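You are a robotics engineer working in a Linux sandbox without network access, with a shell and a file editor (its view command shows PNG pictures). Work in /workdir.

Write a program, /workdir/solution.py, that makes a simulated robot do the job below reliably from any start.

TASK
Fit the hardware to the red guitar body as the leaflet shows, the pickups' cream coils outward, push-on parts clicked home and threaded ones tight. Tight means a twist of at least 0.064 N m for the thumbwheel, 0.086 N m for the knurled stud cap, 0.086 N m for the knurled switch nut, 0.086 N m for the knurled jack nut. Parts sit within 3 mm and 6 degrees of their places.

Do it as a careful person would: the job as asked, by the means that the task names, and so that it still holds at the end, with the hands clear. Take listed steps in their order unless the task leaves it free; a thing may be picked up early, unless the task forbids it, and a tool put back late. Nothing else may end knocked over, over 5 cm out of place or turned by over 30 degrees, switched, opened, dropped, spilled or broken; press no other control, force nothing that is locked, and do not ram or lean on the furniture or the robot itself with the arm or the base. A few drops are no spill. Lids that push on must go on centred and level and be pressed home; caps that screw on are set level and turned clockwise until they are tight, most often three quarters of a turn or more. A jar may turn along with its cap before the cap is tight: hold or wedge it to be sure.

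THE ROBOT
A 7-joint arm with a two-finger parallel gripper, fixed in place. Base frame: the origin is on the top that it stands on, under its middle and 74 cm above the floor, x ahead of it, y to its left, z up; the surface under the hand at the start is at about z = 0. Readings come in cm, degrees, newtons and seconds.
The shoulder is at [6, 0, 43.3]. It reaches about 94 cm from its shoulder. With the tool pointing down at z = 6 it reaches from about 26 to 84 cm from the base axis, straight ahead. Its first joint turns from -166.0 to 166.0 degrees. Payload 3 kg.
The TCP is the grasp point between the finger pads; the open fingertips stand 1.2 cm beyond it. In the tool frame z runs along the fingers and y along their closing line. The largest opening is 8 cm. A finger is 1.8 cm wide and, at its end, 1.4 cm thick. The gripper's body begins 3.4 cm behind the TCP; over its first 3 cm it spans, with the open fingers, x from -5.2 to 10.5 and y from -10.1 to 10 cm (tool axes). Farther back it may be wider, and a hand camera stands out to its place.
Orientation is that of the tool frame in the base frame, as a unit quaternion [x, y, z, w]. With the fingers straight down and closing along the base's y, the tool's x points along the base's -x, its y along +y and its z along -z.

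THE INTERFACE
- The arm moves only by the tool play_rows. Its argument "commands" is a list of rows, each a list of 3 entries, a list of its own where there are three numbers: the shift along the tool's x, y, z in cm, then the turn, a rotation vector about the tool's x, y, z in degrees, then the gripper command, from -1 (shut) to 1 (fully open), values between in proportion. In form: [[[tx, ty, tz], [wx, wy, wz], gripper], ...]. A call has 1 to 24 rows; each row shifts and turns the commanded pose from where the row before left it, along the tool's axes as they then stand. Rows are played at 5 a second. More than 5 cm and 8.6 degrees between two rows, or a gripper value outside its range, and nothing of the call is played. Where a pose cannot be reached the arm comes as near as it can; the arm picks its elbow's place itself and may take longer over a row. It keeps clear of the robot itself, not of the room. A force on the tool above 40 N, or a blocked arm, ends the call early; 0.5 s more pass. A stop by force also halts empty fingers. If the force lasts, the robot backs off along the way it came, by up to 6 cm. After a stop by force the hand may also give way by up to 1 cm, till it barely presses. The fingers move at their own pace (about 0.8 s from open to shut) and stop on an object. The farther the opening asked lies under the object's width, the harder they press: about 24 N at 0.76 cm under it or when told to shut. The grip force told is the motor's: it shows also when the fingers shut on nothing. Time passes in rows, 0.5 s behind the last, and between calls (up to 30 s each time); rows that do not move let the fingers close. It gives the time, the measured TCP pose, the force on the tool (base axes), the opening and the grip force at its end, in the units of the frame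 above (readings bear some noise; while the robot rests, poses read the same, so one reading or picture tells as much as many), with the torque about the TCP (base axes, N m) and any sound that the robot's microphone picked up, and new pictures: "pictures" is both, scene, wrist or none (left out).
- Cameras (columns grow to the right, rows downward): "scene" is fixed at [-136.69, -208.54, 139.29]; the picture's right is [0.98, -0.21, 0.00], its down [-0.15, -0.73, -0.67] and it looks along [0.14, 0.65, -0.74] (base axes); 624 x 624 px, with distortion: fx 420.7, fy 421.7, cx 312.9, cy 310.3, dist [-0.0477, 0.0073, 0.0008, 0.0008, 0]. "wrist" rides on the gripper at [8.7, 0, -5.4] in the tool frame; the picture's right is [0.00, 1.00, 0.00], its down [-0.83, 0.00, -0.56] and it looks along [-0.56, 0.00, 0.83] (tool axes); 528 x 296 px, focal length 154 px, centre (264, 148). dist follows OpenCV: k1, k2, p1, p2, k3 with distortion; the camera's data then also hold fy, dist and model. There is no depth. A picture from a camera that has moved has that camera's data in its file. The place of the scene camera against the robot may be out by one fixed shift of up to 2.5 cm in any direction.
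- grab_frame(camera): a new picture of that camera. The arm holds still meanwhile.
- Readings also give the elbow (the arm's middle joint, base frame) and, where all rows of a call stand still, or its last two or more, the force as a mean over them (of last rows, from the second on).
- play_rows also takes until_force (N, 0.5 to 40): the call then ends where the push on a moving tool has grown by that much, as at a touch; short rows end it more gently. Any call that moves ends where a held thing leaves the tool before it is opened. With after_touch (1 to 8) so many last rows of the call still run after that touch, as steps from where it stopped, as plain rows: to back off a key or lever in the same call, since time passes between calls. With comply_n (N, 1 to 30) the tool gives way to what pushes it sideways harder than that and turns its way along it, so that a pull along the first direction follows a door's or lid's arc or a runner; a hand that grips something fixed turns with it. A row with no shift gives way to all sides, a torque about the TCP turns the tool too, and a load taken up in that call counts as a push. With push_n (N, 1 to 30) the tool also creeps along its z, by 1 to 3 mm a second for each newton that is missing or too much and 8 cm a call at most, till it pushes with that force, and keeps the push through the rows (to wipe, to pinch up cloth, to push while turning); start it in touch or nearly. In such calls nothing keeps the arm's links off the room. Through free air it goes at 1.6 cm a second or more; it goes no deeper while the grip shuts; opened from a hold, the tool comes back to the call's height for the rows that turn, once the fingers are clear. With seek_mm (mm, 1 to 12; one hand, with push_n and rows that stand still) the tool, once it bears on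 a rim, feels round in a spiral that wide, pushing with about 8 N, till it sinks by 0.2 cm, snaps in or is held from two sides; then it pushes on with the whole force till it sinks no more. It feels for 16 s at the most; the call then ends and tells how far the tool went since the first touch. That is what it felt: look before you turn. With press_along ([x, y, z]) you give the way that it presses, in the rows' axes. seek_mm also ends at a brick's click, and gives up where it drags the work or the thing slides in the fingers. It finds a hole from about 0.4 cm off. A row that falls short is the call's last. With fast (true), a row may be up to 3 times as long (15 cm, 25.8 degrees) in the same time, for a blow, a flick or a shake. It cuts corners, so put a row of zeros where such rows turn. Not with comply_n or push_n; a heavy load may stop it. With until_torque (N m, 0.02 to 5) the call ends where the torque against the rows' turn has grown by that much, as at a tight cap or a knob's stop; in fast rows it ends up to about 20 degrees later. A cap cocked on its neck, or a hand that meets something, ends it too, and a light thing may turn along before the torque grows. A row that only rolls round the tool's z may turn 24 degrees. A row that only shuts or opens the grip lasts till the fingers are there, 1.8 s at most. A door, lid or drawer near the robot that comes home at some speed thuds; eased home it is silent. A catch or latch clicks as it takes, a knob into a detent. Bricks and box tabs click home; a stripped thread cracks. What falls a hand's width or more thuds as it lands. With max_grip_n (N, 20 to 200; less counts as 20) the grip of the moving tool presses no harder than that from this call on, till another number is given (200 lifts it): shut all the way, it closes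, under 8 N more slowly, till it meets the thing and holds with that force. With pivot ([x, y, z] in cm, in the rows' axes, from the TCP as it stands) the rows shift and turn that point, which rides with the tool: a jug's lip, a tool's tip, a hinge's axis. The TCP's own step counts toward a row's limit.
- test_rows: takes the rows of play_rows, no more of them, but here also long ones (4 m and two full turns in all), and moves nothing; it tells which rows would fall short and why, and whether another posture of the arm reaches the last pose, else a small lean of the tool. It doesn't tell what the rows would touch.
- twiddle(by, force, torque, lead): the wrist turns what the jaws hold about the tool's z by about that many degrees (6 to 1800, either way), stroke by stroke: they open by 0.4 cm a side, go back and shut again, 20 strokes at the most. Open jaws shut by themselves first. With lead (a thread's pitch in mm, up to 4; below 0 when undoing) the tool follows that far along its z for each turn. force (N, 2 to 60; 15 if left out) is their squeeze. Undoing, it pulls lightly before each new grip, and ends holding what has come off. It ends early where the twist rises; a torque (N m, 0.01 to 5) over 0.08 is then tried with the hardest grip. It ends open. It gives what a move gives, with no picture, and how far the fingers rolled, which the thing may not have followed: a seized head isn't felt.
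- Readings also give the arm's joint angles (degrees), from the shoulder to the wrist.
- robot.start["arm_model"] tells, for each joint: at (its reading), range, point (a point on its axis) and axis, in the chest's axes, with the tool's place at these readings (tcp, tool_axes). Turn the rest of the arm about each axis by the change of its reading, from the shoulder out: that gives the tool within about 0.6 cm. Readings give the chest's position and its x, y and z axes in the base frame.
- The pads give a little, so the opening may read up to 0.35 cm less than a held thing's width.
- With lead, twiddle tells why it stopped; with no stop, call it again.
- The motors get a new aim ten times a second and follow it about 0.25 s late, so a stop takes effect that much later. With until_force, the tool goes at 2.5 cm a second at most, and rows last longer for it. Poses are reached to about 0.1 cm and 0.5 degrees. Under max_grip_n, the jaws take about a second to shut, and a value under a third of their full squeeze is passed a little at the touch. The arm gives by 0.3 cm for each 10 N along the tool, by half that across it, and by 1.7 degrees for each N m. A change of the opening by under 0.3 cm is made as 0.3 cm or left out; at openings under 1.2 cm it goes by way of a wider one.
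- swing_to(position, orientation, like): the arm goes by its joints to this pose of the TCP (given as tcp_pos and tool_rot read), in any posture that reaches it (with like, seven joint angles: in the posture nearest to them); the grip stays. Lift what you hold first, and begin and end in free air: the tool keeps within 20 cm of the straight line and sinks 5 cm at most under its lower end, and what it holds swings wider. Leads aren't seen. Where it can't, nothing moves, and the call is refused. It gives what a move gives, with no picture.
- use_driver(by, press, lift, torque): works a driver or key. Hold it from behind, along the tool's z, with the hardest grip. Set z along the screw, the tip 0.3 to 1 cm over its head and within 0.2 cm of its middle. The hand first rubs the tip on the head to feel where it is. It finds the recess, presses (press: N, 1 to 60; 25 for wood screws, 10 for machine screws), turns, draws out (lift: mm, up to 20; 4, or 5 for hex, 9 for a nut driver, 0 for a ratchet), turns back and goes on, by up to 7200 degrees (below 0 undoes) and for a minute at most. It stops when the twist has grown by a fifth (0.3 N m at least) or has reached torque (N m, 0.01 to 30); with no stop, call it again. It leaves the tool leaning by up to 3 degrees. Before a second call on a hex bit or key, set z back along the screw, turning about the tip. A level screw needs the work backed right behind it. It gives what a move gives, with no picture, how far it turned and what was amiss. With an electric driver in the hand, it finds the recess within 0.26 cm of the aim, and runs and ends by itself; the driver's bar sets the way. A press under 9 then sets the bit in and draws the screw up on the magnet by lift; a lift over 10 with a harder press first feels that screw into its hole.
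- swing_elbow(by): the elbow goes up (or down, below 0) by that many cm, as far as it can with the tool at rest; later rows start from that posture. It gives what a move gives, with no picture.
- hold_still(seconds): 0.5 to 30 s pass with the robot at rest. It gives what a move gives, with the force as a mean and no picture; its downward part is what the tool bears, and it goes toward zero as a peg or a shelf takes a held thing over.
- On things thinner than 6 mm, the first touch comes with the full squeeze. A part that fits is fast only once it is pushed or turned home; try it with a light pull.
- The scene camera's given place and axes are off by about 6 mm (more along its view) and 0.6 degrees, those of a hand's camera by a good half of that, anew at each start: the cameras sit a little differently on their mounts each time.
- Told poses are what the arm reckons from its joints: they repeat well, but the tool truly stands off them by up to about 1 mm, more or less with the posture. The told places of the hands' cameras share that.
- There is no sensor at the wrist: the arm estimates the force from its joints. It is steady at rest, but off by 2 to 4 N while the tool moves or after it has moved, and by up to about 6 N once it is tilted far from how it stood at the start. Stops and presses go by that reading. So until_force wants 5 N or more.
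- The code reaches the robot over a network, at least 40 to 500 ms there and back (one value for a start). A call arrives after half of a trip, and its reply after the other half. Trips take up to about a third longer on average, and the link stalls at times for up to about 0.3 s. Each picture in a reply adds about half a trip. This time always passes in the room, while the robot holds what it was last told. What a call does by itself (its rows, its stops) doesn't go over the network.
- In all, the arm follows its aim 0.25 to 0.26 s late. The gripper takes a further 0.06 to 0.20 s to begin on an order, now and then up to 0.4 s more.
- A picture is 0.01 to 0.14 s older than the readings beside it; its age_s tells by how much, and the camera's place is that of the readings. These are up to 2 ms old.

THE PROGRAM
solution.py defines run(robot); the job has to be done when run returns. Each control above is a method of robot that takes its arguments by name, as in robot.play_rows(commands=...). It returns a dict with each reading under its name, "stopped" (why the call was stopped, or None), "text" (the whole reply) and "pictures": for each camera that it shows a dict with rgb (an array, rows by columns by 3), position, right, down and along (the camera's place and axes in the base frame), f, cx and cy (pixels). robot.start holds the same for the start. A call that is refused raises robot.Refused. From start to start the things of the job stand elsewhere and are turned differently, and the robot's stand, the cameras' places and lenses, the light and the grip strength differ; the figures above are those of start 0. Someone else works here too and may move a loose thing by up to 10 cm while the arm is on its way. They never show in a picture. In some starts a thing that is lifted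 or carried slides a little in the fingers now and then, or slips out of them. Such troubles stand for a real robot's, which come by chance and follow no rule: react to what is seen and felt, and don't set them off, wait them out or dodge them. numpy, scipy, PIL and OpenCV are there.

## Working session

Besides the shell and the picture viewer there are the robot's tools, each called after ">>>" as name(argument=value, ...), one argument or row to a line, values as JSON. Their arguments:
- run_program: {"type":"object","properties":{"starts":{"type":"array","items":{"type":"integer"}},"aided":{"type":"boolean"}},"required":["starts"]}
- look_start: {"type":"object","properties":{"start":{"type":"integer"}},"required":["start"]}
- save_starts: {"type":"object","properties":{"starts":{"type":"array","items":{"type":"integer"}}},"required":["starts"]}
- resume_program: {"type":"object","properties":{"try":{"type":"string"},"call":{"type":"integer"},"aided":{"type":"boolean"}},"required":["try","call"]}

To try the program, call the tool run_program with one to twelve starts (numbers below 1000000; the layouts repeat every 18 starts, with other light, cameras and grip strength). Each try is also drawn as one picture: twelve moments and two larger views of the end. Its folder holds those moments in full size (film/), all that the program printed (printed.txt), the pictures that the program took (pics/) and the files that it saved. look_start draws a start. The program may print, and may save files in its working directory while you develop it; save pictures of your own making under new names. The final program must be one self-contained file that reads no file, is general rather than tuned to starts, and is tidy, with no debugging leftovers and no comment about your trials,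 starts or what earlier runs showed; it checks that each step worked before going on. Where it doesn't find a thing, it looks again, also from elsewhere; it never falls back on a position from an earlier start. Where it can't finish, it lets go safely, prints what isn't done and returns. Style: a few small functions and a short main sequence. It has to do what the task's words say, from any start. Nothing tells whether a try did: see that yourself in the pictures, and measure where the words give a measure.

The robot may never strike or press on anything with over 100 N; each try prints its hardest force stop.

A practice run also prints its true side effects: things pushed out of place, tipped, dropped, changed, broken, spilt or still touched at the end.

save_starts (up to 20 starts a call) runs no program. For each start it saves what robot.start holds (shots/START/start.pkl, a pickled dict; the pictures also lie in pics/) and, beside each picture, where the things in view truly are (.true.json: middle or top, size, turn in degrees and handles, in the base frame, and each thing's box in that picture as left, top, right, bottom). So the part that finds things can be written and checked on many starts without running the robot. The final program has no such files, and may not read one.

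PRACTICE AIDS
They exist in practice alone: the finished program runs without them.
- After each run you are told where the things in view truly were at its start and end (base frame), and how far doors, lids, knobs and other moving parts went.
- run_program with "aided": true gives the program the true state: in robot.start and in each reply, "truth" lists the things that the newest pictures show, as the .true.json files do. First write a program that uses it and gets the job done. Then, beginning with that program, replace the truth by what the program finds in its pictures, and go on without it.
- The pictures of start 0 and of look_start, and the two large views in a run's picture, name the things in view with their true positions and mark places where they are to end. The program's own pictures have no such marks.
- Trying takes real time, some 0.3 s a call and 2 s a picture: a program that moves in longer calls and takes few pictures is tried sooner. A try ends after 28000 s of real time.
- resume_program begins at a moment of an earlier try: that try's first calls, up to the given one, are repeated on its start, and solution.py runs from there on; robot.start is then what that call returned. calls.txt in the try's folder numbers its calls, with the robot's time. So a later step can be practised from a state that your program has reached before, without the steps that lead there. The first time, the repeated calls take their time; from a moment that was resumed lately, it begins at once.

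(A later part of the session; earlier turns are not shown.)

```bash
cd /workdir/dev; cat src/p5_arm.py src/p6_planner.py
```

```text
# ---------------------------------------------------------------- the arm

SHOULDER = np.array([6, 0, 43.3])
UPPER_ARM, FOREARM, WRIST = at(8.25, 0, 31.6), at(-8.25, 0, 38.4), at(-8.8, 0, 20.7)
JOINT_RANGES = np.array([(-164, 164), (-99, 99), (-164, 164), (6, 174), (-164, 164), (-33, 179), (-209, 119)])
ROLL = np.eye(7)[6]
CAMERA = np.array([8.7, 0, -5.4])  # in the tool frame
LIGHT_GRIP, FIRM_GRIP, FULL_GRIP = 20, 34, 200


def links(joints):
    """Poses of the elbow, the wrist and the tool at these joint angles."""
    q = np.transpose(joints)
    elbow = at(*SHOULDER) @ turn(Z, q[0]) @ turn(Y, q[1]) @ turn(Z, q[2]) @ UPPER_ARM
    wrist = elbow @ turn(Y, q[3]) @ FOREARM @ turn(Z, q[4]) @ turn(Y, q[5])
    return elbow, wrist, wrist @ WRIST @ turn(Z, q[6])


def from_axis(points):
    """Distance from the axis of the robot's column."""
    return norm(points[..., :2] - SHOULDER[:2], axis=-1)


@np.errstate(invalid="ignore")
def postures(tool):
    """Joint angles that put the tool at this pose, and how much each posture strains the arm."""
    q7, wrist_side, shoulder_side = lattice(np.arange(-204., 116, 2), (1, -1), (1, -1)).reshape(-1, 3).T
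    wrist = tool @ turn(Z, -q7) @ inv(WRIST)
    shoulder = inv(wrist)[:, :3] @ (*SHOULDER, 1)
    upper, fore = UPPER_ARM[:3, 3], FOREARM[:3, 3]
    bend = np.arccos(((shoulder ** 2).sum(1) - upper @ upper - fore @ fore) / (2 * norm(upper) * norm(fore)))
    q4 = np.degrees(bend) + heading(upper[[2, 0]]) - heading(fore[[2, 0]])
    back = -turn(Y, -q4)[:, :3, :3] @ upper - fore
    q5 = wrap(90 + wrist_side * (np.degrees(np.arcsin(-shoulder[:, 1] / back[:, 0])) - 90))
    q6 = wrap(heading((back[:, 2], back[:, 0] * np.cos(np.radians(q5)))) - heading(shoulder.T[[2, 0]]) - 73) + 73
    axes = (wrist @ turn(Y, -q6) @ turn(Z, -q5) @ turn(Y, -q4)).T * shoulder_side
    q2 = shoulder_side * np.degrees(np.arccos(axes[2, 2] * shoulder_side))
    joints = np.c_[heading(axes[2]), q2, heading((-axes[0, 2], axes[1, 2])), q4, q5, q6, q7]
    play = np.minimum(joints - JOINT_RANGES[:, 0], JOINT_RANGES[:, 1] - joints)
    room = from_axis(wrist[:, :3, 3])
    good = (play.min(1) > 2) & (room > 12.5) & (q2 > -30) & (np.abs(joints[:, 2]) < 100)
    joints, play, room = joints[good], play[good], room[good]
    return joints, ((15 / (play + 1)).sum(1) + np.abs(joints) @ (0, 0, .008, 0, .003, 0, 0) + .3 * np.maximum(18 - room, 0)
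                    + .05 * np.maximum(55 - links(joints)[0][:, 2, 3], 0))


def nearest_posture(tool, like):
    """The posture for this pose that the arm would come to from `like` on a short straight move, if there is one."""
    joints, strain = postures(tool)
    change = np.abs(joints - like)
    cost = np.where(change.max(1) < 60, norm(change, axis=1) / 10 + strain, np.inf)
    return joints[cost.argmin()] if cost.min(initial=np.inf) < np.inf else None


class Arm:
    """The robot's controls, in terms of poses. `load` is the part in the fingers, with its pose in the tool frame."""

    def __init__(self, robot):
        self.robot, self.load, self.aim, self.clicks = robot, None, 8.0, 0
        self.call("hold_still", seconds=.5)

    def call(self, control, **arguments):
        try:
            reply = getattr(self.robot, control)(**arguments)
        except self.robot.Refused as refusal:
            raise Refusal(f"the robot refused a move ({refusal})")
        self.pose = motion([*reply["tcp_pos"], *Rotation.from_quat(reply["tool_rot"]).as_rotvec(degrees=True)])
        self.joints, self.opening = np.array(reply["joint angles"]), reply["width"]
        self.stopped, self.text = reply["stopped"], reply["text"]
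        self.clicks += "snap" in self.text or "click" in self.text
        if self.load and (self.opening < .4 or "left the tool" in self.text):
            name, self.load = self.load.kind.name, None
            raise Trouble(f"the {name} slipped out of the fingers")
        return reply

    def view(self):
        self.call("hold_still", seconds=.5)
        return View(self.robot.grab_frame(camera="wrist")["pictures"]["wrist"], self.pose, self.opening)

    def points(self):
        """Points on the hand and on what it holds, in the tool frame."""
        return np.vstack([PALM, fingers(self.opening)] + ([corners(self.load)] if self.load else []))

    def rows(self, poses):
        return [[step[:3, 3].tolist(), rotation_vector(step).tolist(), self.aim / 4 - 1]
                for step in inv(poses[:-1]) @ poses[1:]]

    def feel(self, goal, force=6, step=.15):
        """Move straight to a pose, but stop at a touch."""
        step = max(step, norm(goal[:3, 3] - self.pose[:3, 3]) / 23)
        self.call("play_rows", commands=self.rows(between(self.pose, goal, step)), until_force=force)

    def move(self, goal, step=4.0):
        """Move straight to a pose through free air."""
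        rows = self.rows(between(self.pose, goal, step))
        for first in range(0, len(rows), 24):
            self.call("play_rows", commands=rows[first:first + 24])
            if self.stopped:
                raise Trouble(f"the arm was stopped ({self.stopped})")
        if norm(goal[:3, 3] - self.pose[:3, 3]) > 1:
            raise Refusal("the arm fell short of its aim")

    def follow(self, poses):
        """Move by way of these poses, leaving out those that the hand is at."""
        for pose in poses:
            if np.abs((pose - self.pose) * (10, 10, 10, 1)).max() > .3:
                self.move(pose)

    def settle(self, goal):
        """Move to a pose, and make good what the arm misses it by."""
        for _ in range(3):
            if np.abs((goal - self.pose) * (6, 6, 6, 1)).max() > .04:
                self.move(goal, 1)

    def reach(self, goal):
        """Move straight to a pose close to things, none of which should be touched."""
        for _ in range(2):
            self.feel(goal, 8, .4)
            if norm(goal[:3, 3] - self.pose[:3, 3]) < (.15 if self.stopped else .35):
                return
        raise Trouble("something is in the way of the fingers")

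    def drag(self, poses):
        """Take something heavy along these poses, as far as it will go."""
        self.call("play_rows", commands=self.rows(poses)[:24])

    def rise(self, height):
        self.move(at(z=height) @ self.pose, 1.5)

    def swing_to(self, pose, joints):
        self.call("swing_to", position=pose[:3, 3].tolist(), like=joints.tolist(),
                  orientation=Rotation.from_matrix(pose[:3, :3]).as_quat().tolist())
        if self.stopped:
            raise Trouble(f"the arm was stopped ({self.stopped})")

    def swing(self, joints, halvings=4):
        """Go to a posture by the joints, in legs short enough to keep to the planned sweep, and for the robot to take."""
        for leg in np.linspace(self.joints, joints, 2 + int(np.abs(joints - self.joints)[:6].max() / 70))[1:]:
            try:
                self.swing_to(links(leg)[2], leg)
            except Refusal:
                if not halvings:
                    raise
                for half in ((self.joints + leg) / 2, leg):
                    self.swing(half, halvings - 1)

    def stand(self, rows=3, **options):
        self.call("play_rows", commands=self.rows(np.array([self.pose] * (rows + 1))), **options)

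    def open(self, width):
        self.load = None
        if width != self.aim:
            self.aim = min(width, 8.0)
            self.stand(max_grip_n=FULL_GRIP)

    def pinch(self, width, doubt, force=FULL_GRIP):
        """Shut the fingers on something that should be this wide; the pads give a little."""
        self.aim = 0.0
        self.stand(3 if force == FULL_GRIP else 6, max_grip_n=force)
        if abs(self.opening + .08 - width) > doubt:
            raise Trouble(f"the fingers closed on {self.opening:.1f} cm instead of {width:.1f} cm")

    def stroke(self, pose, joints, sweep, width, force):
        """Grip a part at this pose, turn it clockwise and let go. The last joint does it alone, so the hand stays on its axis."""
        opening = self.aim
        self.swing_to(pose, joints)
        self.pinch(width, .3, force)
        self.swing_to(pose @ turn(Z, sweep), joints + ROLL * sweep)
        self.open(opening)

    def twist(self, pose, joints, sweep, torque):
        """Turn a part clockwise from this pose; tell whether its twist rose to the torque."""
        self.swing_to(pose, joints)
        self.call("twiddle", by=sweep, force=60, torque=torque, lead=.01)
        return "torque asked for" in self.text

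    def press(self, force, rows=3, **options):
        """Push straight down."""
        self.stand(rows, push_n=force, press_along=(-self.pose[2, :3]).tolist(), **options)


# ---------------------------------------------------------------- planning

Way = namedtuple("Way", "cost contact hover joints opening")  # the hand comes from `hover` straight to `contact`
FINGER = ((1.2, .9, 1.35), (.6, .9, 1.35), (0, .95, 1.35), (-.5, 1, 1.75), (-1.5, 1.1, 2.35), (-2.4, 1.1, 2.75))
PALM = np.vstack([points.reshape(-1, 3) for points in (
    lattice((-1.8, 0, 1.8), np.linspace(-10.1, 10.1, 21), (-3.4,)),
    lattice((-2.1, 2.1), np.linspace(-10.1, 10.1, 17), np.linspace(-4.3, -9, 5)),
    lattice((-5.3, -3.7), (-2, 0, 2), (-4.4, -6, -8, -10)),
    lattice((3.3, 4.6, 5.9, 7.2, 8.5, 9.7), (-2, 0, 2), (-4.7,)),
    lattice((10.9,), (-2, 0, 2), (-6.5, -8.2, -10)),
    turn(Z, np.arange(0, 360, 30))[:, None, :3, :3] @ np.array([(4.5, 0, z) for z in (-11, -15, -20, -25)])[..., None])])
HOVER = 7.3  # a part whose foot is this high clears everything on the body


def fingers(opening):
    """Points on the fingers, in the tool frame."""
    return np.array([(half * x, side * (opening / 2 + thick * y), z) for z, half, thick in FINGER for side in (-1, 1)
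                     for x in (-1, -.5, 0, .5, 1) for y in (0, .33, .67, 1)])


def gap(scene, poses, points, but=None, steep=1.0):
    """The least distance from anything in the room that these points of the tool have at these poses."""
    cloud = np.vstack([apply(pose, points) for pose in poses])
    far = cloud[from_axis(cloud) > 55, :2]
    walls = -beside(scene.table, far).max() if scene.table and len(far) else 4
    return min(distance(scene.obstacles(but), cloud, steep).min(), cloud[:, 2].min() * steep, walls)


def way_to(scene, contact, width, but=None, rise=3.0, sweep=0, slanted=False, plays=(1.1, .7, .4)):
    """The way for the hand to come to a pose with its fingers around `width`, and to roll on by `sweep` there."""
    if contact[2, 2] > -.6 or gap(scene, [contact], PALM, but, 3) < .15:
        return None
    joints, strain = postures(contact)
    strain[joints[:, 6] + sweep > JOINT_RANGES[6, 1] - 3] = np.inf
    if strain.min(initial=np.inf) == np.inf:
        return None
    for lift in ((0, 0, rise), contact[:3, 2] * rise / contact[2, 2])[:1 + slanted]:
        hover = at(*lift) @ contact
        poses = [*between(contact, hover, 1), *contact @ turn(Z, np.arange(0, sweep + 1, 10))]
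        room = gap(scene, poses, PALM, but, 3)
        if room < .15 or nearest_posture(hover, joints[strain.argmin()]) is None:
            continue
        for play in plays:
            slack = gap(scene, poses, fingers(width + play), but, 6)
            if slack > (.1 if play < 1 else .17) and width + play <= 8:
                failed = sum(np.abs((contact - pose) * (4, 4, 4, 1)).max() < 1 for pose in scene.dead_ends)
                cost = strain.min() + .25 / min(slack, .6) + .7 / min(room, 2) + 1.5 * (play == .4) + 4 * failed
                return Way(cost, contact, hover, joints[strain.argmin()], width + play)
    return None


def best(ways):
    return min(filter(None, ways), key=lambda way: way.cost, default=None)


def way_to_take(scene, thing, grip, period):
    """The way to close the fingers on a part with this grip, at any of the turns that leave the part the same."""
    ways = []
    for contact in thing.pose @ spins(period) @ grip.pose @ at(y=grip.aside):
        way = way_to(scene, contact, grip.width + 2 * abs(grip.aside), thing, slanted=thing.pose[2, 3] != PEG_TOP)
        if way and (not grip.aside or gap(scene, [contact], fingers(grip.width + abs(grip.aside)), thing, 6) > .05):
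            ways.append(way)
    return best(ways)


def way_to_place(scene, kind, seat, grip):
    """The way to bring a part to its seat, or as near over it as the hand can come."""
    for drop in np.arange(0, kind.drop + .01, .1):
        foot = at(z=kind.rest + drop) @ scene.body.pose @ seat
        way = best(way_to(scene, foot @ spin @ kind.upend @ grip.pose, grip.width, rise=HOVER - foot[2, 3])
                   for spin in spins(15 if kind is TIP else kind.period))
        if way:
            return way._replace(cost=way.cost + 4 * drop)
    return None


def way_to_turn(scene, kind, seat):
    """The way to a threaded part on its seat, and how far the hand can roll there in one stroke."""
    contacts = scene.body.pose @ seat @ at(z=kind.twist_at) @ spins(15) @ pointing_down()
    for sweep in (270, 180, 120, 60):
        if way := best(way_to(scene, contact, 2 * kind.radius, sweep=sweep, plays=(.85,)) for contact in contacts):
            return way, sweep
    raise Trouble(f"the hand has no room to turn the {kind.name}")


def way_to_press(scene, kind, seat):
    """The way to set the fingertips on a part on its seat."""
    ways = [(grip.cost, way_to(scene, scene.body.pose @ seat @ spin @ grip.pose, grip.width, plays=(0,)))
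            for grip in kind.presses for spin in spins(180 if grip.width else 30)]
    if way := best(way._replace(cost=way.cost + cost) for cost, way in ways if way):
        return way
    raise Trouble(f"the hand has no room to press the {kind.name}")


def way_to_put_down(scene, thing, grip, next_grip):
    """The way to a free place on the table near a thing, where `next_grip` can take it up again."""
    xy = lattice(np.arange(-20., 80, 3), np.arange(-70., 70, 3)).reshape(-1, 2)
    room = np.min([beside(other, xy) - other.kind.height / 3 for other in scene.obstacles(thing)]
                  + [-beside(scene.table, xy) - 5], axis=0)
    merit = np.minimum(room - thing.kind.radius, 6) * 8 - norm(xy - thing.pose[:2, 3], axis=1) - np.abs(from_axis(xy) - 42)
    lowest = apply(grip.pose, fingers(grip.width))[:, 2].min()
    for place in xy[np.argsort(-merit)[:12]]:
        ways = []
        for pose in at(*place) @ spins(30):
            down = way_to(scene, at(z=max(0, .05 - lowest)) @ pose @ grip.pose, grip.width, thing)
            up = way_to(scene, at(z=.6) @ pose @ next_grip.pose, next_grip.width, thing)
            ways += [down._replace(cost=down.cost + up.cost)] if down and up else []
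        if ways:
            return best(ways)
    return None


Plan = namedtuple("Plan", "cost thing grip take place final")  # one that isn't final only moves the part to a better place


def plan_step(scene, things, seat):
    """Choose one of the parts, and a grip on it that serves both where it lies and at its seat."""
    if fallen := [thing for thing in things if thing.kind.righted]:
        return plan_righting(scene, fallen[0])
    kind, plan, placing = things[0].kind, Plan(np.inf, *[None] * 5), []
    for grip in sorted(kind.grips, key=lambda grip: grip.cost):
        place = grip.cost + 4.5 < plan.cost and way_to_place(scene, kind, seat, grip)
        for thing in things if place else ():
            placing.append((grip.cost + place.cost, grip))
            take = way_to_take(scene, thing, grip, kind.period)
            if take and grip.cost + take.cost + place.cost < plan.cost:
                plan = Plan(grip.cost + take.cost + place.cost, thing, grip, take, place, True)
    if not placing:
        raise Trouble(f"the hand has no room at the seat of the {kind.name}")
    return plan if plan.final else plan_detour(scene, things, min(placing, key=lambda entry: entry[0])[1])


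def plan_righting(scene, thing):
    """Plan to give a part that has fallen over a quarter turn. A bar is stood aslant on its far end, and slides out."""
    kind = thing.kind
    for grip in kind.grips:
        end = np.sign(round(grip.pose[1, 3]))
        tilt = turn(X, 55 * end) @ turn(Y, -90 if end else -80)
        points = apply(tilt, kind.points)
        tilt = at(*-points.mean(0)[:2], .2 - points[:, 2].min()) @ tilt
        take = way_to_take(scene, thing, grip, kind.period)
        if place := take and way_to_put_down(scene, thing, grip._replace(pose=tilt @ grip.pose), kind.righted.grips[0]):
            if end:
                place = place._replace(hover=place.contact @ inv(grip.pose) @ at(y=7.5 * end) @ grip.pose, opening=grip.width + .5)
            return Plan(take.cost, thing, grip, take, place, False)
    return plan_detour(scene, [thing], kind.grips[0])


def plan_detour(scene, things, next_grip):
    """Plan to move one of the parts to a place where `next_grip` can take it."""
    plan = Plan(np.inf, *[None] * 5)
    for grip, thing in product(rough_grips(things[0].kind), things):
        take = grip.cost + 3 < plan.cost and way_to_take(scene, thing, grip, 360)
        if take and grip.cost + take.cost < plan.cost:
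            plan = Plan(grip.cost + take.cost, thing, grip, take, None, False)
    place = plan.take and way_to_put_down(scene, plan.thing, plan.grip, next_grip)
    if not place:
        raise Cramped(f"the {things[0].kind.name} is out of reach")
    return plan._replace(place=place)


def place_for_body(scene, cramped):
    """The body's pose after a small turn and shift, if the hand needs that over the controls or at the cramped parts."""
    stand, rim = Thing(STAND, at()), raised(BODY.blocks[0].rim()[::2], 0)
    others = scene.boards + scene.loose + [stand] + ([Thing(LEAFLET_FOOT, scene.leaflet.pose @ at(y=7))] if scene.leaflet else [])
    hands = [apply(CONTROLS @ at(x, 0, 1.7) @ spin @ pointing_down(), PALM) for x in (-6, 6) for spin in spins(180)]

    def room(body):
        return max(distance([stand], apply(body, hand), 9).min() for hand in hands)

    def merit(move):
        pose = scene.body.pose @ at(move[0], move[1], 0, move[2])
        free = min(distance(others, apply(each, rim), 9).min() for each in between(scene.body.pose, pose, 9)[1:])
        reach = from_axis(apply(pose, raised(np.array(SHAFTS), 0))).min()
        apart = sum(min(beside(Thing(BODY, pose), thing.pose[:2, 3]), 15) for thing in cramped)
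        return min(room(pose), 1) * 3 + min(free - 1, 0) * 20 + min(reach, 16) + 2 * apart - norm(move / (1, 1, 8)) / 4

    if room(scene.body.pose) > .15 and not cramped:
        return scene.body.pose
    moves = lattice(np.arange(-3, 3.1, 1), np.arange(-3.5, 3.6, .5), np.arange(-26, 27, 2)).reshape(-1, 3)
    x, y, yaw = max((move for move in moves if norm(move[:2]) < 3.8 and room(scene.body.pose @ at(*move[:2], 0, move[2])) > .3),
                    key=merit, default=(0, 0, 0))
    return scene.body.pose @ at(x, y, 0, yaw)


def vantage(scene, way):
    """Pose and posture a little back from a way's contact, from where the camera sees that place past the fingers."""
    for pose in (way.contact @ at(z=-6.5), at(z=3) @ way.hover):
        joints = nearest_posture(pose, way.joints)
        if joints is not None and gap(scene, [pose], np.vstack([PALM, fingers(way.opening)])) > .8:
            return pose, joints
    return way.hover, way.joints


def side_views(scene, thing):
    """Poses from which the camera sees a thing from several sides, each as close as there is room for."""
    place, points = thing.pose[:3, 3], np.vstack([PALM, fingers(8)])
    outward = unit(np.r_[place[:2] - SHOULDER[:2], 0])
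    for side in heading(outward) + np.arange(0, 360, 72):
        poses = (at(*place + outward * out, side) @ pointing_down(pitch) @ at(z=-back)
                 for back, out in ((7, 0), (10, 5), (13, 0), (16, 10), (16, -10)) for pitch in (0, -25))
        yield from islice((pose for pose in poses if gap(scene, [pose], points) > 1.5 and (postures(pose)[1] < 5).any()), 1)


def viewpoint(azimuth, radius, height, pitch):
    """The tool's pose that puts the camera at this place around the robot's column."""
    return at(*SHOULDER[:2], 0, azimuth) @ at(radius, 0, height) @ pointing_down(pitch) @ at(*-CAMERA)


def close_viewpoints(scene, shift):
    """Poses for closer views of the boards and of the far parts of the table, as far as there is room for them."""
    spots = [(azimuth - shift, 58) for azimuth in range(90, -110, -25) if beside(scene.table, viewpoint(azimuth - shift, 58, 0, 0)[:2, 3]) < -10]
    spots += [(heading(board.pose[:2, 3] - SHOULDER[:2]) + shift / 3, min(from_axis(board.pose[:3, 3]), 64)) for board in scene.boards]
    for azimuth, radius in sorted(spots, reverse=True):
        poses = (viewpoint(azimuth, radius - back, height, -22) for back, height in ((0, 25), (7, 25), (5, 31)))
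        yield from islice((pose for pose in poses if len(postures(pose)[0]) and gap(scene, [pose], PALM) > 3), 1)


def exits(scene, pose, joints, height, points):
    """Short ways from a pose up to this height and away from what stands near: length, poses, and the posture at the end."""
    outward = unit(np.r_[pose[:2, 3] - SHOULDER[:2], 0])
    up = at(z=max(height - apply(pose, points)[:, 2].min(), 0))
    allowed = min(gap(scene, [pose], points, steep=3) - .1, .5)
    for pull in np.unique(np.clip(34 - from_axis(pose[:3, 3]), -np.array([0, 5, 10, 25]), (0, 5, 10, 25))):
        out = at(*outward * pull)
        for corner in (up @ pose, out @ pose):
            way = [pose, corner, up @ out @ pose]
            if gap(scene, way[-1:], points) > 1.2 and gap(scene, [*between(*way[:2], 1), *between(*way[1:], 1)], points, steep=3) > allowed:
                stops = [joints if norm(stop - pose) < .4 else nearest_posture(stop, joints) for stop in way[1:]]
                if all(stop is not None for stop in stops):
                    yield abs(pull), way, stops[-1]
                    break


def swings(scene, start, goal, points):
    """Postures by which the arm swings from one posture to another clear of everything, if need be in a high arc."""
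    for lift in (0, 10, 20):
        via = (start + goal) / 2 - (0, lift, 0, lift, 0, 0, 0)
        count = 2 + int(np.abs(via - start).max() / 4)
        _, wrists, tools = links(np.vstack([np.linspace(start, via, count), np.linspace(via, goal, count)]))
        if gap(scene, tools, points) > 1.2 and from_axis(wrists[:, :3, 3]).min() > 12.3:
            return [via, goal] if lift else [goal]
    return []


def route(scene, start, joints, goal, goal_joints, points):
    """Poses to pass before swinging, the posture that the swings end in, and poses to pass after them."""
    for height in (8.5, 11, 15, 22, 30):
        pairs = product(exits(scene, start, joints, height, points), exits(scene, goal, goal_joints, height, points))
        for (_, leave, first), (_, arrive, last) in sorted(pairs, key=lambda pair: pair[0][0] + pair[1][0]):
            if swings(scene, first, last, points):
                return leave[1:], last, arrive[1::-1]
    raise Trouble("the arm has no clear way")
```

```bash
cd /workdir/dev; cat src/p7_job.py; cat src/dev_hooks.py; cat build.py
```

```text
# ---------------------------------------------------------------- the work

class Fitter:
    """Does the steps of the job, and keeps what it has learnt about the room and the camera."""

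    def __init__(self, robot):
        self.arm, self.scene = Arm(robot), Scene()
        self.grey, self.mount, self.surveys, self.empty_views = None, np.zeros(6), 0, []
        self.calibrated, self.body_goal, self.body_settled = False, None, False
        self.failures = 0  # at the present step

    def look(self):
        view = self.arm.view()
        view.mount = self.mount
        if self.grey is not None:
            view.classify(self.grey)
        return view

    def travel(self, goal, joints=None):
        """Bring the hand to a pose, in a posture like `joints`: straight if that is near and clear, else over everything."""
        arm, scene, points = self.arm, self.scene, self.arm.points()
        joints = None if joints is None else nearest_posture(goal, joints)
        if joints is None:
            options, strain = postures(goal)
            if not len(options):
                raise Trouble("the arm cannot take that pose")
            joints = options[strain.argmin()]
        near, line = nearest_posture(goal, arm.joints), between(arm.pose, goal, 1)
        if (near is not None and np.abs(near - joints).max() < 35 and len(line) < 14
                and gap(scene, line, points, steep=3) > min(gap(scene, line[[0, -1]], points, steep=3) - .1, .5)):
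            return arm.move(goal, 2)
        for _ in range(3):
            leave, last, arrive = route(scene, arm.pose, arm.joints, goal, joints, points)
            with suppress(Refusal):
                arm.follow(leave)
            if stops := swings(scene, arm.joints, last, points):
                for stop in stops:
                    arm.swing(stop)
                return arm.follow(arrive)
            dbg("reroute")
        raise Trouble("the arm has no clear way")

    def look_round(self, poses):
        """Views from those of the poses that the arm can get to."""
        views = []
        for pose in poses:
            try:
                self.travel(pose)
                views.append(self.look())
            except Trouble as trouble:
                print(f"One viewpoint is left out: {trouble}.")
        return views

    def survey(self):
        """Find everything on the table: first from on high, then from closer by. The viewpoints differ each time."""
        scene, shift = self.scene, (0, 17, 8)[self.surveys % 3]
        self.surveys += 1
        self.arm.open(8)
        self.travel(viewpoint(heading(self.arm.pose[:2, 3] - SHOULDER[:2]), 33, 30, -34))
        views = self.look_round([viewpoint(azimuth - shift, 33, 30, -34) for azimuth in range(90, -110, -39)]
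                                + [viewpoint(azimuth + shift, 45, 38, -12) for azimuth in range(-90, 90, 34)])
        if self.grey is None:
            self.grey = table_colour(views)
            for view in views:
                view.classify(self.grey)
        scene.find_furniture(views)
        self.mount = self.mount if self.mount.any() else views[0].mount
        closer = self.look_round(close_viewpoints(scene, shift))
        views += [scene.shade(view) for view in closer + self.empty_views[-4:]]
        scene.find_parts(views, [kind for kind, _ in STEPS[len(scene.steps_done):]])
        dbg("survey", self.mount, len(views), len(scene.loose), report(scene))

    def calibrate(self):
        """Measure how the camera sits on the hand, by rolling the hand over the body."""
        arm, scene = self.arm, self.scene
        way = best(way_to(scene, scene.body.pose @ at(0, y, 13) @ spin @ pointing_down(), 7, rise=.1, sweep=240, plays=(1,))
                   for y in (-4, 0, 4) for spin in spins(45))
        if not way:
            raise Trouble("the hand has no room over the body")
        self.travel(way.contact, way.joints)
        views = [self.look()]
        for _ in range(3):
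            arm.swing(arm.joints + ROLL * 80)
            views.append(self.look())
        result = fit(views, BODY, scene.body.pose, (1, 1, .05, .1, .1, 15), mount_freedom=MOUNT_PLAY)
        dbg("calibrate", result.mount, result.pose[:3, 3], rotation_vector(result.pose), round(result.support, 2))
        if result.support < .3:
            raise Trouble("the guitar body is not where it was")
        self.mount, scene.body.pose, self.calibrated = result.mount, flat(result.pose), True

    def move_body(self, goal):
        """Take the body by the web between its cavities, and ease it to a new pose."""
        arm, scene, web = self.arm, self.scene, at(np.mean(CAVITIES), 0, 4.55, 90)
        for _ in range(4):
            way = best(way_to(scene, scene.body.pose @ web @ spin @ pointing_down(), 7.2, scene.body, 4.5, plays=(.4,))
                       for spin in spins(180))
            if not way:
                raise Trouble("the hand has no room to move the body")
            arm.open(way.opening)
            self.travel(way.hover, way.joints)
            self.find_body(self.look(), web)
            error = inv(scene.body.pose) @ goal
            yaw = heading(error[:2, 0])
            dbg("body to go", error[:2, 3], yaw)
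            if norm(error[:2, 3]) < .4 and abs(yaw) < 2:
                return
            contact = min(scene.body.pose @ web @ spins(180) @ pointing_down(), key=lambda pose: norm(pose - way.contact))
            arm.move(at(z=4.5) @ contact)
            arm.reach(contact)
            arm.pinch(6.25, .3)
            hold, snug = inv(scene.body.pose) @ arm.pose, arm.opening
            arm.drag(between(scene.body.pose, goal, 9, 1.2) @ hold)
            for _ in range(4):
                if arm.opening > snug + .04:  # the body lags behind the fingers; it comes round when rocked to and fro
                    arm.drag(np.array([goal @ at(.9 * np.sin(row * np.pi / 12)) for row in range(25)]) @ hold)
            scene.body.pose = flat(arm.pose @ inv(hold))
            arm.open(8)
            arm.rise(4.5)

    def make_room(self, cramped=()):
        """Move the body a little if the hand needs it. That is done once, and before the pickups fill the cavities."""
        if self.body_goal is None:
            self.body_goal = place_for_body(self.scene, cramped)
        if self.body_goal is not self.scene.body.pose:
            self.move_body(self.body_goal)
        self.body_settled = True

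    def find_body(self, view, seat):
        if not self.scene.follow_body(view, seat):
            raise Trouble("the guitar body is not where it was")

    def inspect(self, thing):
        """Find a part by looking at its place from several sides."""
        self.arm.open(8)
        views = [self.scene.shade(view) for view in self.look_round(side_views(self.scene, thing))]
        if not views or not self.scene.find_again(views, thing):
            self.empty_views += views[:2]
            raise Trouble(f"the {thing.kind.name} is not where it was")

    def approach(self, kind, seat):
        """Bring the open hand over a part of this kind, making sure by sight of where it lies."""
        arm, scene = self.arm, self.scene
        things = scene.named(kind)
        if not things:
            raise Trouble(f"the {kind.name} is not in sight")
        for thing in things if self.failures else ():
            self.inspect(thing)
        plan = plan_step(scene, things, seat)
        for attempt in range(5):
            arm.open(plan.take.opening)
            if plan.thing.kind.righted:  # only the views from all round show how it lies
                break
            self.travel(*(plan.take.hover, plan.take.joints) if attempt else vantage(scene, plan.take))
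            before = copy(plan.thing)
            if not scene.find_again([self.look()], plan.thing):
                self.inspect(plan.thing)
            if attempt and alike(before, plan.thing):
                break
            plan = plan_step(scene, [plan.thing], seat)
            dbg("plan", kind.name, round(plan.cost, 1), plan.final, plan.take.contact[:3, 3], plan.take.contact[:3, 2], round(plan.take.opening, 2))
        else:
            raise Trouble(f"the {kind.name} cannot be made out")
        self.travel(plan.take.hover, plan.take.joints)
        return plan

    def see_load(self, view, freedom, sags=(0,)):
        """Correct by sight how the part lies in the fingers; it may have sunk in them by one of `sags`."""
        tool, load = self.arm.pose, self.arm.load
        result = best_fit([view.of_hand()], load.kind, [at(z=-sag) @ tool @ load.pose for sag in sags],
                          freedom=freedom, frame=at(z=tool[2, 3]) @ flat(tool))
        dbg("held", len(sags), (inv(flat(tool)) @ (result.pose - tool @ load.pose))[:3, 3], rotation_vector(inv(tool) @ result.pose @ inv(load.pose)), "support", round(result.support, 2), off(load.kind, result.pose))
        if result.support > .35 and result.pose[2, 3] < (tool @ load.pose)[2, 3] + .05:
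            load.pose = inv(tool) @ result.pose

    def take(self, plan):
        arm, scene = self.arm, self.scene
        scene.handled.add(plan.thing.kind.name)
        arm.settle(plan.take.hover)
        try:
            arm.reach(plan.take.contact)
            arm.pinch(plan.grip.width, .14 if plan.final else .5)
        except Trouble:
            scene.dead_ends.append(plan.take.contact)
            arm.open(plan.take.opening)
            arm.move(plan.take.hover, 1)
            raise
        x, _, z = (inv(arm.pose) @ plan.take.contact)[:3, 3]
        arm.load = Thing(plan.thing.kind, at(x, 0, z) @ inv(plan.grip.pose))
        scene.loose.remove(plan.thing)
        if plan.thing.pose[2, 3] == PEG_TOP:
            scene.pegs.append(plan.thing)
        self.see_load(view := self.look(), PINCHED)
        if arm.load.kind is TIP:
            arm.load.pose = inv(arm.pose) @ as_pinched(view, arm.pose @ arm.load.pose)
            dbg("mouth", rotation_vector(arm.load.pose @ plan.grip.pose))
        arm.move(plan.take.hover, .7)

    def put_down(self, way):
        """Set what the hand holds on the table."""
        arm, load = self.arm, self.arm.load
        self.travel(way.hover, way.joints)
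        arm.feel(way.contact)
        middle = arm.pose @ load.pose @ at(z=load.kind.height / 2)
        self.scene.loose.append(Thing(middle[2, 2] < .5 and load.kind.righted or load.kind, flat(middle)))
        arm.open(way.opening)
        arm.move(way.hover)

    def fetch(self, kind, seat):
        """Get a part into the hand, with a grip that suits its seat; one that lies awkwardly is moved or righted first."""
        for _ in range(7):
            try:
                plan = self.approach(kind, seat)
            except Cramped:
                if self.body_settled:
                    raise
                self.make_room(self.scene.named(kind))
                continue
            self.take(plan)
            if plan.final:
                return plan.place
            self.put_down(plan.place)
        raise Trouble(f"the {kind.name} cannot be gripped the right way")

    def aim(self, way, seat):
        """See how the part lies in the fingers and where its seat is; give the pose that holds the one over the other."""
        arm, load, view = self.arm, self.arm.load, self.look()
        self.see_load(view, CARRIED, (0, .35, .7))
        view.hide(apply(arm.pose, corners(load)))
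        self.find_body(view, seat)
        part, goal = way.hover @ load.pose @ inv(load.kind.upend), self.scene.body.pose @ seat
        if load.kind is TIP:
            righting = motion([0, 0, 0, *np.degrees(np.cross(part[:3, 2], (0, 0, 1)))])
        else:
            righting = at(yaw=wrap(heading(goal[:2, 0]) - heading(part[:2, 0]), load.kind.period) * (load.kind.period > 15))
        return at(*goal[:2, 3], HOVER) @ righting @ at(*-part[:3, 3]) @ way.hover

    def place(self, way, seat):
        """Set the part in the hand on its seat, press it down and let go."""
        arm, kind, descent = self.arm, self.arm.load.kind, way.hover[2, 3] - way.contact[2, 3]
        dropped = descent < HOVER - seat[2, 3] - kind.rest - .05
        lookout = at(z=max(0, 13.5 - apply(way.hover, CAMERA)[2])) @ way.hover
        arm.clicks = 0
        for _ in range(1 if kind is TIP else 3):  # a miss cocks the tip in the fingers, and so would feeling about
            self.travel(lookout, way.joints)
            hover = self.aim(way, seat)
            contact = at(z=-descent) @ hover
            arm.settle(hover)
            arm.feel(at(z=0 if dropped else -.6) @ contact)
            dbg("touch", kind.name, bool(arm.stopped), dropped, (arm.pose - contact)[:3, 3])
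            if kind is TIP:
                arm.press(kind.click, 9)
                dbg("pressed", arm.clicks, (arm.pose - contact)[:3, 3])
            elif arm.pose[2, 3] > contact[2, 3] + .28:
                arm.press(9, seek_mm=3)
                dbg("sought", (arm.pose - contact)[:3, 3])
            if arm.clicks or arm.pose[2, 3] < contact[2, 3] + .28:
                break
            arm.move(hover, 1)
        else:
            raise Trouble(f"the {kind.name} does not go onto its seat")
        if not dropped and not arm.clicks:
            arm.press(kind.click or 5, 9 if kind.click else 3)
            dbg("pressed", arm.clicks, (arm.pose - contact)[:3, 3])
        arm.open(way.opening)
        arm.move(hover, 1)

    def over_seat(self, way, seat):
        """Bring the empty hand over a seat; give the way's contact, corrected by sight."""
        self.arm.open(way.opening)
        self.travel(way.hover, way.joints)
        self.find_body(self.look(), seat)
        contact = at(*(self.scene.body.pose @ seat - way.contact)[:2, 3]) @ way.contact
        self.arm.settle(at(z=3) @ contact)
        return contact

    def tighten(self, kind, seat):
        """Spin a threaded part down to near the end, twist it until it bears the torque, and snug it up."""
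        arm, (way, sweep) = self.arm, way_to_turn(self.scene, kind, seat)
        contact = self.over_seat(way, seat)
        arm.reach(contact)
        joints, width, strokes = arm.joints, 2 * kind.radius, int(np.ceil(kind.turns * 360 / sweep))
        for done in range(strokes):
            arm.stroke(at(z=kind.rest * (1 - done / strokes) / 2) @ contact, joints, (kind.turns * 360 - 25) / strokes, width, LIGHT_GRIP)
        for _ in range(kind.turns * 6 + 4):
            tight = arm.twist(contact, joints, 60, kind.torque * 1.25)
            dbg("twist", tight, arm.text.split("rolled:")[1][:6].strip(), (arm.pose - contact)[:3, 3])
            if tight:
                arm.stroke(contact, joints, 60, width, FIRM_GRIP)
                return arm.rise(3)
        raise Trouble(f"the {kind.name} does not get tight")

    def click_home(self, kind, seat):
        """Push a part home with the fingertips."""
        arm, way = self.arm, way_to_press(self.scene, kind, seat)
        arm.open(way.opening)
        self.travel(way.hover, way.joints)
        arm.feel(at(z=-.5) @ way.contact)
        dbg("click touch", (arm.pose - way.contact)[:3, 3])
        for force in np.linspace(kind.click, 30, 3):
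            if arm.pose[2, 3] < way.contact[2, 3] - .3:
                break
            arm.press(force, 9)
            dbg("click", force, arm.clicks, (arm.pose - way.contact)[:3, 3])
            if arm.clicks:
                break
        height = arm.pose[2, 3] - way.contact[2, 3]
        arm.move(way.hover, 1)
        if not -.3 < height < (.25 if arm.clicks else .15):
            raise Trouble(f"the {kind.name} does not click home")

    def is_seated(self, kind, seat):
        """Look whether a part sits on its seat; one that is to be turned or pushed home may still stand proud."""
        scene, slack = self.scene, .55 if kind.click else kind.rest
        way = next(filter(None, (way_to_place(scene, kind, seat, grip) for grip in kind.grips)), None)
        if not way:
            raise Trouble(f"the hand has no room at the seat of the {kind.name}")
        self.arm.open(way.opening)
        self.travel(*vantage(scene, way))
        view = self.look()
        if not scene.follow_body(deepcopy(view), seat):
            return False
        due = scene.body.pose @ seat
        result = best_fit([view], kind, [due @ at(z=z) @ kind.upend for z in {0, slack}], freedom=(.15, .15, .3, 0, 0, 4), frame=due)
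        error = inv(due) @ result.pose @ inv(kind.upend)
        dbg("seated", kind.name, error[:3, 3], round(heading(error[:2, 0]), 1), "support", round(result.support, 2), "like", round(likeness([view], kind, result.pose), 2), off(kind, due @ kind.upend))
        return (result.support + likeness([view], kind, result.pose) > .7 and norm(error[:2, 3]) < .3
                and -.35 < error[2, 3] < slack + .3 and abs(heading(error[:2, 0])) < 5)

    def let_go(self):
        """Get the hand empty and clear of things; what it holds is set down on the table."""
        arm = self.arm
        if arm.load:
            held = Thing(arm.load.kind, arm.pose @ arm.load.pose)
            way = way_to_put_down(self.scene, held, Grip(inv(arm.load.pose), arm.opening, 0), held.kind.grips[0])
            if not way:
                raise Trouble(f"there is no place to put the {held.kind.name} down")
            self.put_down(way)
        elif not arm.aim:
            arm.open(arm.opening + .8)
        if arm.pose[2, 3] < 11:
            ways_out = at(z=3) @ arm.pose, arm.pose @ at(z=-3)
            arm.feel(max(ways_out, key=lambda pose: gap(self.scene, between(arm.pose, pose, 1)[1:], arm.points())), 15, .6)

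    def do_step(self, kind, seat):
        """Fit one part, and check it."""
        self.arm.clicks = 0
        if self.failures:
            self.let_go()
        if not (self.failures and self.calibrated and self.is_seated(kind, seat)):
            if self.failures or not self.surveys:
                self.survey()
            if not self.calibrated:
                self.calibrate()
            if kind is PICKUP and not self.body_settled:
                self.make_room()
            self.place(self.fetch(kind, seat), seat)
        if kind.turns:
            self.tighten(kind, seat)
        elif kind.click:
            self.click_home(kind, seat)
        elif not self.is_seated(kind, seat):
            raise Trouble(f"the {kind.name} does not sit right")
        dbg("check", (kind.turns or kind.click) and self.is_seated(kind, seat))
        self.scene.steps_done.append((kind, seat))

    def withdraw(self):
        """Leave the hand empty, open and well over the body."""
        arm = self.arm
        try:
            self.let_go()
        except Trouble:
            arm.feel(at(z=FINGERTIP - arm.pose[2, 3]) @ arm.pose)
            arm.open(arm.opening + 1)
            arm.rise(8)
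        arm.open(8)
        if self.scene.body:
            self.travel(self.scene.body.pose @ at(0, -5, 30, 90) @ pointing_down(-30) @ at(*-CAMERA))


def run(robot):
    fitter = Fitter(robot)
    done = fitter.scene.steps_done
    dbg_resume(fitter)
    while len(done) < len(STEPS) and fitter.failures < 6:
        try:
            dbg_step(fitter, fitter.failures)
            fitter.do_step(*STEPS[len(done)])
            fitter.failures = 0
        except Trouble as trouble:
            print(f"At the {STEPS[len(done)][0].name}: {trouble}.")
            dbg("TROUBLE", trouble)
            fitter.failures += 1
    try:
        fitter.withdraw()
    except Trouble as trouble:
        print(f"The hand stays where it is: {trouble}.")
    left = [kind.name for kind, _ in STEPS[len(done):]]
    print(f"Not fitted: {', '.join(left)}." if left else "All the hardware is fitted.")
    dbg(fitter.look() and "end")


# ================================================================ development only
import base64, pickle, time, traceback
np.set_printoptions(precision=2, suppress=True, linewidth=250)
_dbg, _D = open('dbg.txt', 'w'), dict(calls=0, pics=[], truth=[], states={}, t0=time.time())
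_NAMES = {'thumbwheel': WHEEL, 'tailpiece': TAILPIECE, 'knurled stud cap': CAP, 'saddle bridge': BRIDGE, 'pickup': PICKUP, 'pickup ring': RING,
          'switch disc': DISC, 'knurled switch nut': SWITCH_NUT, 'switch tip': TIP, 'jack plate': JACK_PLATE, 'knurled jack nut': JACK_NUT,
          'control plate': CONTROL_PLATE, 'tone knob': CREAM_KNOB, 'volume knob': BLACK_KNOB, 'guitar body': BODY, 'parts board': BOARD, 'leaflet': LEAFLET}
_KINDS = {k.name: k for k in _NAMES.values()}
def dbg(*a): print(*a, file=_dbg, flush=True)
def off(kind, pose):
    ts = [t for t in _D['truth'] if _NAMES.get(t['name']) is _KINDS[kind.name]]
    if not ts: return ''
    c = apply(pose, (0, 0, kind.height / 2))
    t = min(ts, key=lambda t: norm(np.array(t['centre']) - c))
    return f"| off {(c - t['centre'])[:2]} foot {pose[2, 3] - t['foot_top_z'][0]:.2f} yaw {wrap(heading(pose[:2, 0]) - t['yaw'] - 90 * (kind is TIP), kind.period) * (kind.period > 15):.1f} tilt {t.get('tilt')}"
def attitude(kind): return '' if not kind.righted else 'INVERTED' if kind.righted.righted else 'SIDE'
def where(kind, pose):
    ts = [t for p in _D['pics'] for t in p['truth'] if _NAMES.get(t['name']) is _KINDS[kind.name]]
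    d = min([norm(np.array(t['centre'][:2]) - pose[:2, 3]) for t in ts], default=-1)
    return f"WRONG {d:.1f}" if d > .7 else ''
def report(scene): return f"body {scene.body.pose[:2, 3]} {heading(scene.body.pose[:2, 0]):.1f} boards {[b.pose[:2, 3] for b in scene.boards]}"
def _pack(f):
    sc = f.scene; th = lambda ts: [(t.kind.name, t.pose.tolist()) for t in ts]
    return dict(table=([float(x) for x in sc.table.kind.blocks[0]], sc.table.pose.tolist()), body=sc.body.pose.tolist(), leaflet=sc.leaflet and sc.leaflet.pose.tolist(), boards=th(sc.boards),
                loose=th(sc.loose), pegs=th(sc.pegs), done=len(sc.steps_done), grey=f.grey.tolist(), mount=f.mount.tolist(), aim=float(f.arm.aim), calls=_D['calls'])
def dbg_step(f, failures):
    n = len(f.scene.steps_done); kind, seat = STEPS[n]; _D['fitter'] = f
    if f.scene.body and not failures: _D['states'][n] = _pack(f)
    dbg(f"==== step {n} {kind.name} call {_D['calls']} real {time.time() - _D['t0']:.0f}")
    if n == STOP_AT: raise KeyError('development stop')
    if NEG and n and not failures:
        try: dbg('EMPTY', f.is_seated(kind, seat))
        except Trouble as t: dbg('EMPTY trouble', t)
def _unpack(sc, d):
    th = lambda ts: [Thing(_KINDS[n], np.array(p)) for n, p in ts]
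    sc.table = Thing(Kind('table', [Block(*d['table'][0][:7], TABLE)]), np.array(d['table'][1])); sc.body = Thing(BODY, np.array(d['body'])); sc.leaflet = Thing(LEAFLET, np.array(d['leaflet']))
    sc.boards, sc.loose, sc.pegs, sc.steps_done = th(d['boards']), th(d['loose']), th(d['pegs']), STEPS[:d['done']]
    return sc
def dbg_resume(f):
    _D['fitter'] = f
    if RESUME is None: return False
    d = RESUME; _unpack(f.scene, d); f.grey, f.mount, f.arm.aim, f.surveys = np.array(d['grey'], 'f4'), np.array(d['mount']), d['aim'], 1; _D['calls'] += d['calls'] - 1; f.calibrated, f.body_settled = True, d['done'] > 6
    return True
class _Proxy:
    SKIP = ('clock', 'tcp_pos', 'tool_rot', 'force', 'moment', 'width', 'grasp_force', 'joint', 'elbow', 'chest', 'truth', 'mean', 'stopped')
    def __init__(s, robot): s._r = robot; s.Refused = robot.Refused; s.start = robot.start; s._last = None
    def __getattr__(s, name):
        def call(**k):
            try: r = getattr(s._r, name)(**k)
            except s.Refused as e: dbg('  . REFUSED', name, {a: b for a, b in k.items() if a != 'commands'}, e); raise
            _D['calls'] += 1
            if name == 'grab_frame':
                l, f = s._last, _D.get('fitter'); _D['truth'] = r.get('truth') or []; load = f and f.arm.load
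                _D['pics'].append(dict(pic=r['pictures']['wrist'], tcp=np.array(l['tcp_pos']), R=Rotation.from_quat(l['tool_rot']).as_matrix(), q=l['joint angles'], width=l['width'], truth=_D['truth'], call=_D['calls'],
                                       by=[x.name for x in traceback.extract_stack()[-6:-3]], step=f and len(f.scene.steps_done), load=load and (load.kind.name, load.pose.copy()), body=f and f.scene.body and f.scene.body.pose.copy(), mount=f and f.mount.copy()))
                dbg(f"  . pic {len(_D['pics']) - 1}")
            else:
                s._last = r
                ex = ' / '.join(x for x in r['text'].split('\n') if not x.startswith(s.SKIP))[:200]
                if name != 'hold_still' or ex or r['stopped']:
                    dbg(f"  . {_D['calls']} t{r['clock']} {name}", len(k.get('commands', ())) or '', {a: round(b, 3) for a, b in k.items() if a not in ('commands', 'position', 'orientation', 'like', 'press_along')} or '', np.array(r['tcp_pos']), 'F', r['force'], 'w', r['width'], 'g', r['grasp_force'], 'q', np.int32(r['joint angles']), (r['stopped'] or '')[:110], ex)
            return r
        return call
_run = run
def run(robot):
    try: _run(_Proxy(robot))
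    except KeyError as e: dbg(repr(e))
    except Exception: dbg(traceback.format_exc()); print(traceback.format_exc()[-600:])
    finally:
        pickle.dump(_D['pics'], open('log.pkl', 'wb')); pickle.dump(_D['states'], open('states.pkl', 'wb')); dbg('real', round(time.time() - _D['t0']), 'cpu', round(time.process_time()))
"""build.py [final] [stop=N] [resume=RUN:STEP] [extra=FILE]"""
import sys,glob,re,pickle
opt=dict((a.split('=')+[1])[:2] for a in sys.argv[1:])
s=''.join(open(f).read() for f in sorted(glob.glob('/workdir/dev/src/p[0-9]*.py')))
if 'final' in opt:
    s=re.sub(r'^( *)if not dbg_resume\(fitter\):\n((?:\1    .*\n)+)',lambda m:re.sub(r'^    ','',m[2],flags=re.M),s,flags=re.M)
    s=re.sub(r'^ *dbg\w*\(.*\n','',s,flags=re.M)
    assert 'dbg' not in s
else:
    state=None
    if 'resume' in opt:
        run,step=opt['resume'].split(':');d=glob.glob(f'/workdir/runs/{run}*')[0];state=pickle.load(open(d+'/states.pkl','rb'))[int(step)];print('resume',d.split('/')[-1],'call',state['calls'])
    s+=f"\n\nSTOP_AT, NEG, RESUME = {opt.get('stop',99)}, {'neg' in opt}, {state!r}\n"
    if 'extra' in opt: s+=open(opt['extra']).read()
    s+=open('/workdir/dev/src/dev_hooks.py').read()
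compile(s,'solution','exec');open('/workdir/solution.py','w').write(s);print(s.count('\n'),'lines')
```

```bash
cd /workdir/dev; cat t42.py; ls /workdir/runs | tail -30; for r in 039 040 041 042 043; do grep -h "^check" /workdir/runs/${r}*/dbg.txt 2>/dev/null | sort | uniq -c; done
```

```text
import re,glob,sys,collections,numpy as np
np.set_printoptions(precision=2,suppress=True,linewidth=200)
D=collections.defaultdict(list);E=collections.defaultdict(list)
for f in [f for p in sys.argv[1:] for f in sorted(glob.glob(f'/workdir/runs/{p}*/dbg.txt'))]:
    L=[x for x in open(f).read().split('\n') if not x.startswith('  .')]
    for i,x in enumerate(L):
        m=re.match(r'seated (.*?) \[(.*?)\] (\S+) support (\S+) like (\S+)(.*)',x)
        if m:
            ok=L[i+1].startswith('check'); e=np.array(m[2].split(),float)
            (D if ok else E)[m[1]].append((float(m[4]),float(m[5]),np.hypot(*e[:2]),e[2],abs(float(m[3])),f.split('/')[3]))
for k,v in D.items():
    a=np.array([x[:5] for x in v]); s=a[:,0]+a[:,1]; o=np.argsort(s)
    print(f'{k:14s}',len(v),'sup',np.sort(a[:,0])[[0,1,len(a)//2]],'like',np.sort(a[:,1])[[0,1,len(a)//2]],'sum',s[o][[0,1,2,len(a)//2]],v[o[0]][5],'xy',np.sort(a[:,2])[-2:],'z',np.sort(a[:,3])[[0,1,-2,-1]],'yaw',a[:,4].max())
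for k,v in E.items(): print('not',k,[(x[0],x[1],round(x[2],2).item()) for x in v])
040_start34
040_start35
040_start39
040_start42
040_start50
041_start43
041_start46
041_start52
042_start44
042_start47
042_start55
043_start56
043_start57
043_start58
043_start59
043_start60
043_start61
043_start62
043_start63
043_start64
043_start65
043_start66
043_start67
044_start61
044_start63
045_start57
045_start61
045_start68
046_start61
046_start68
     31 check 0.0
     54 check True
     64 check 0.0
      1 check False
    118 check True
     78 check 0.0
    146 check True
```

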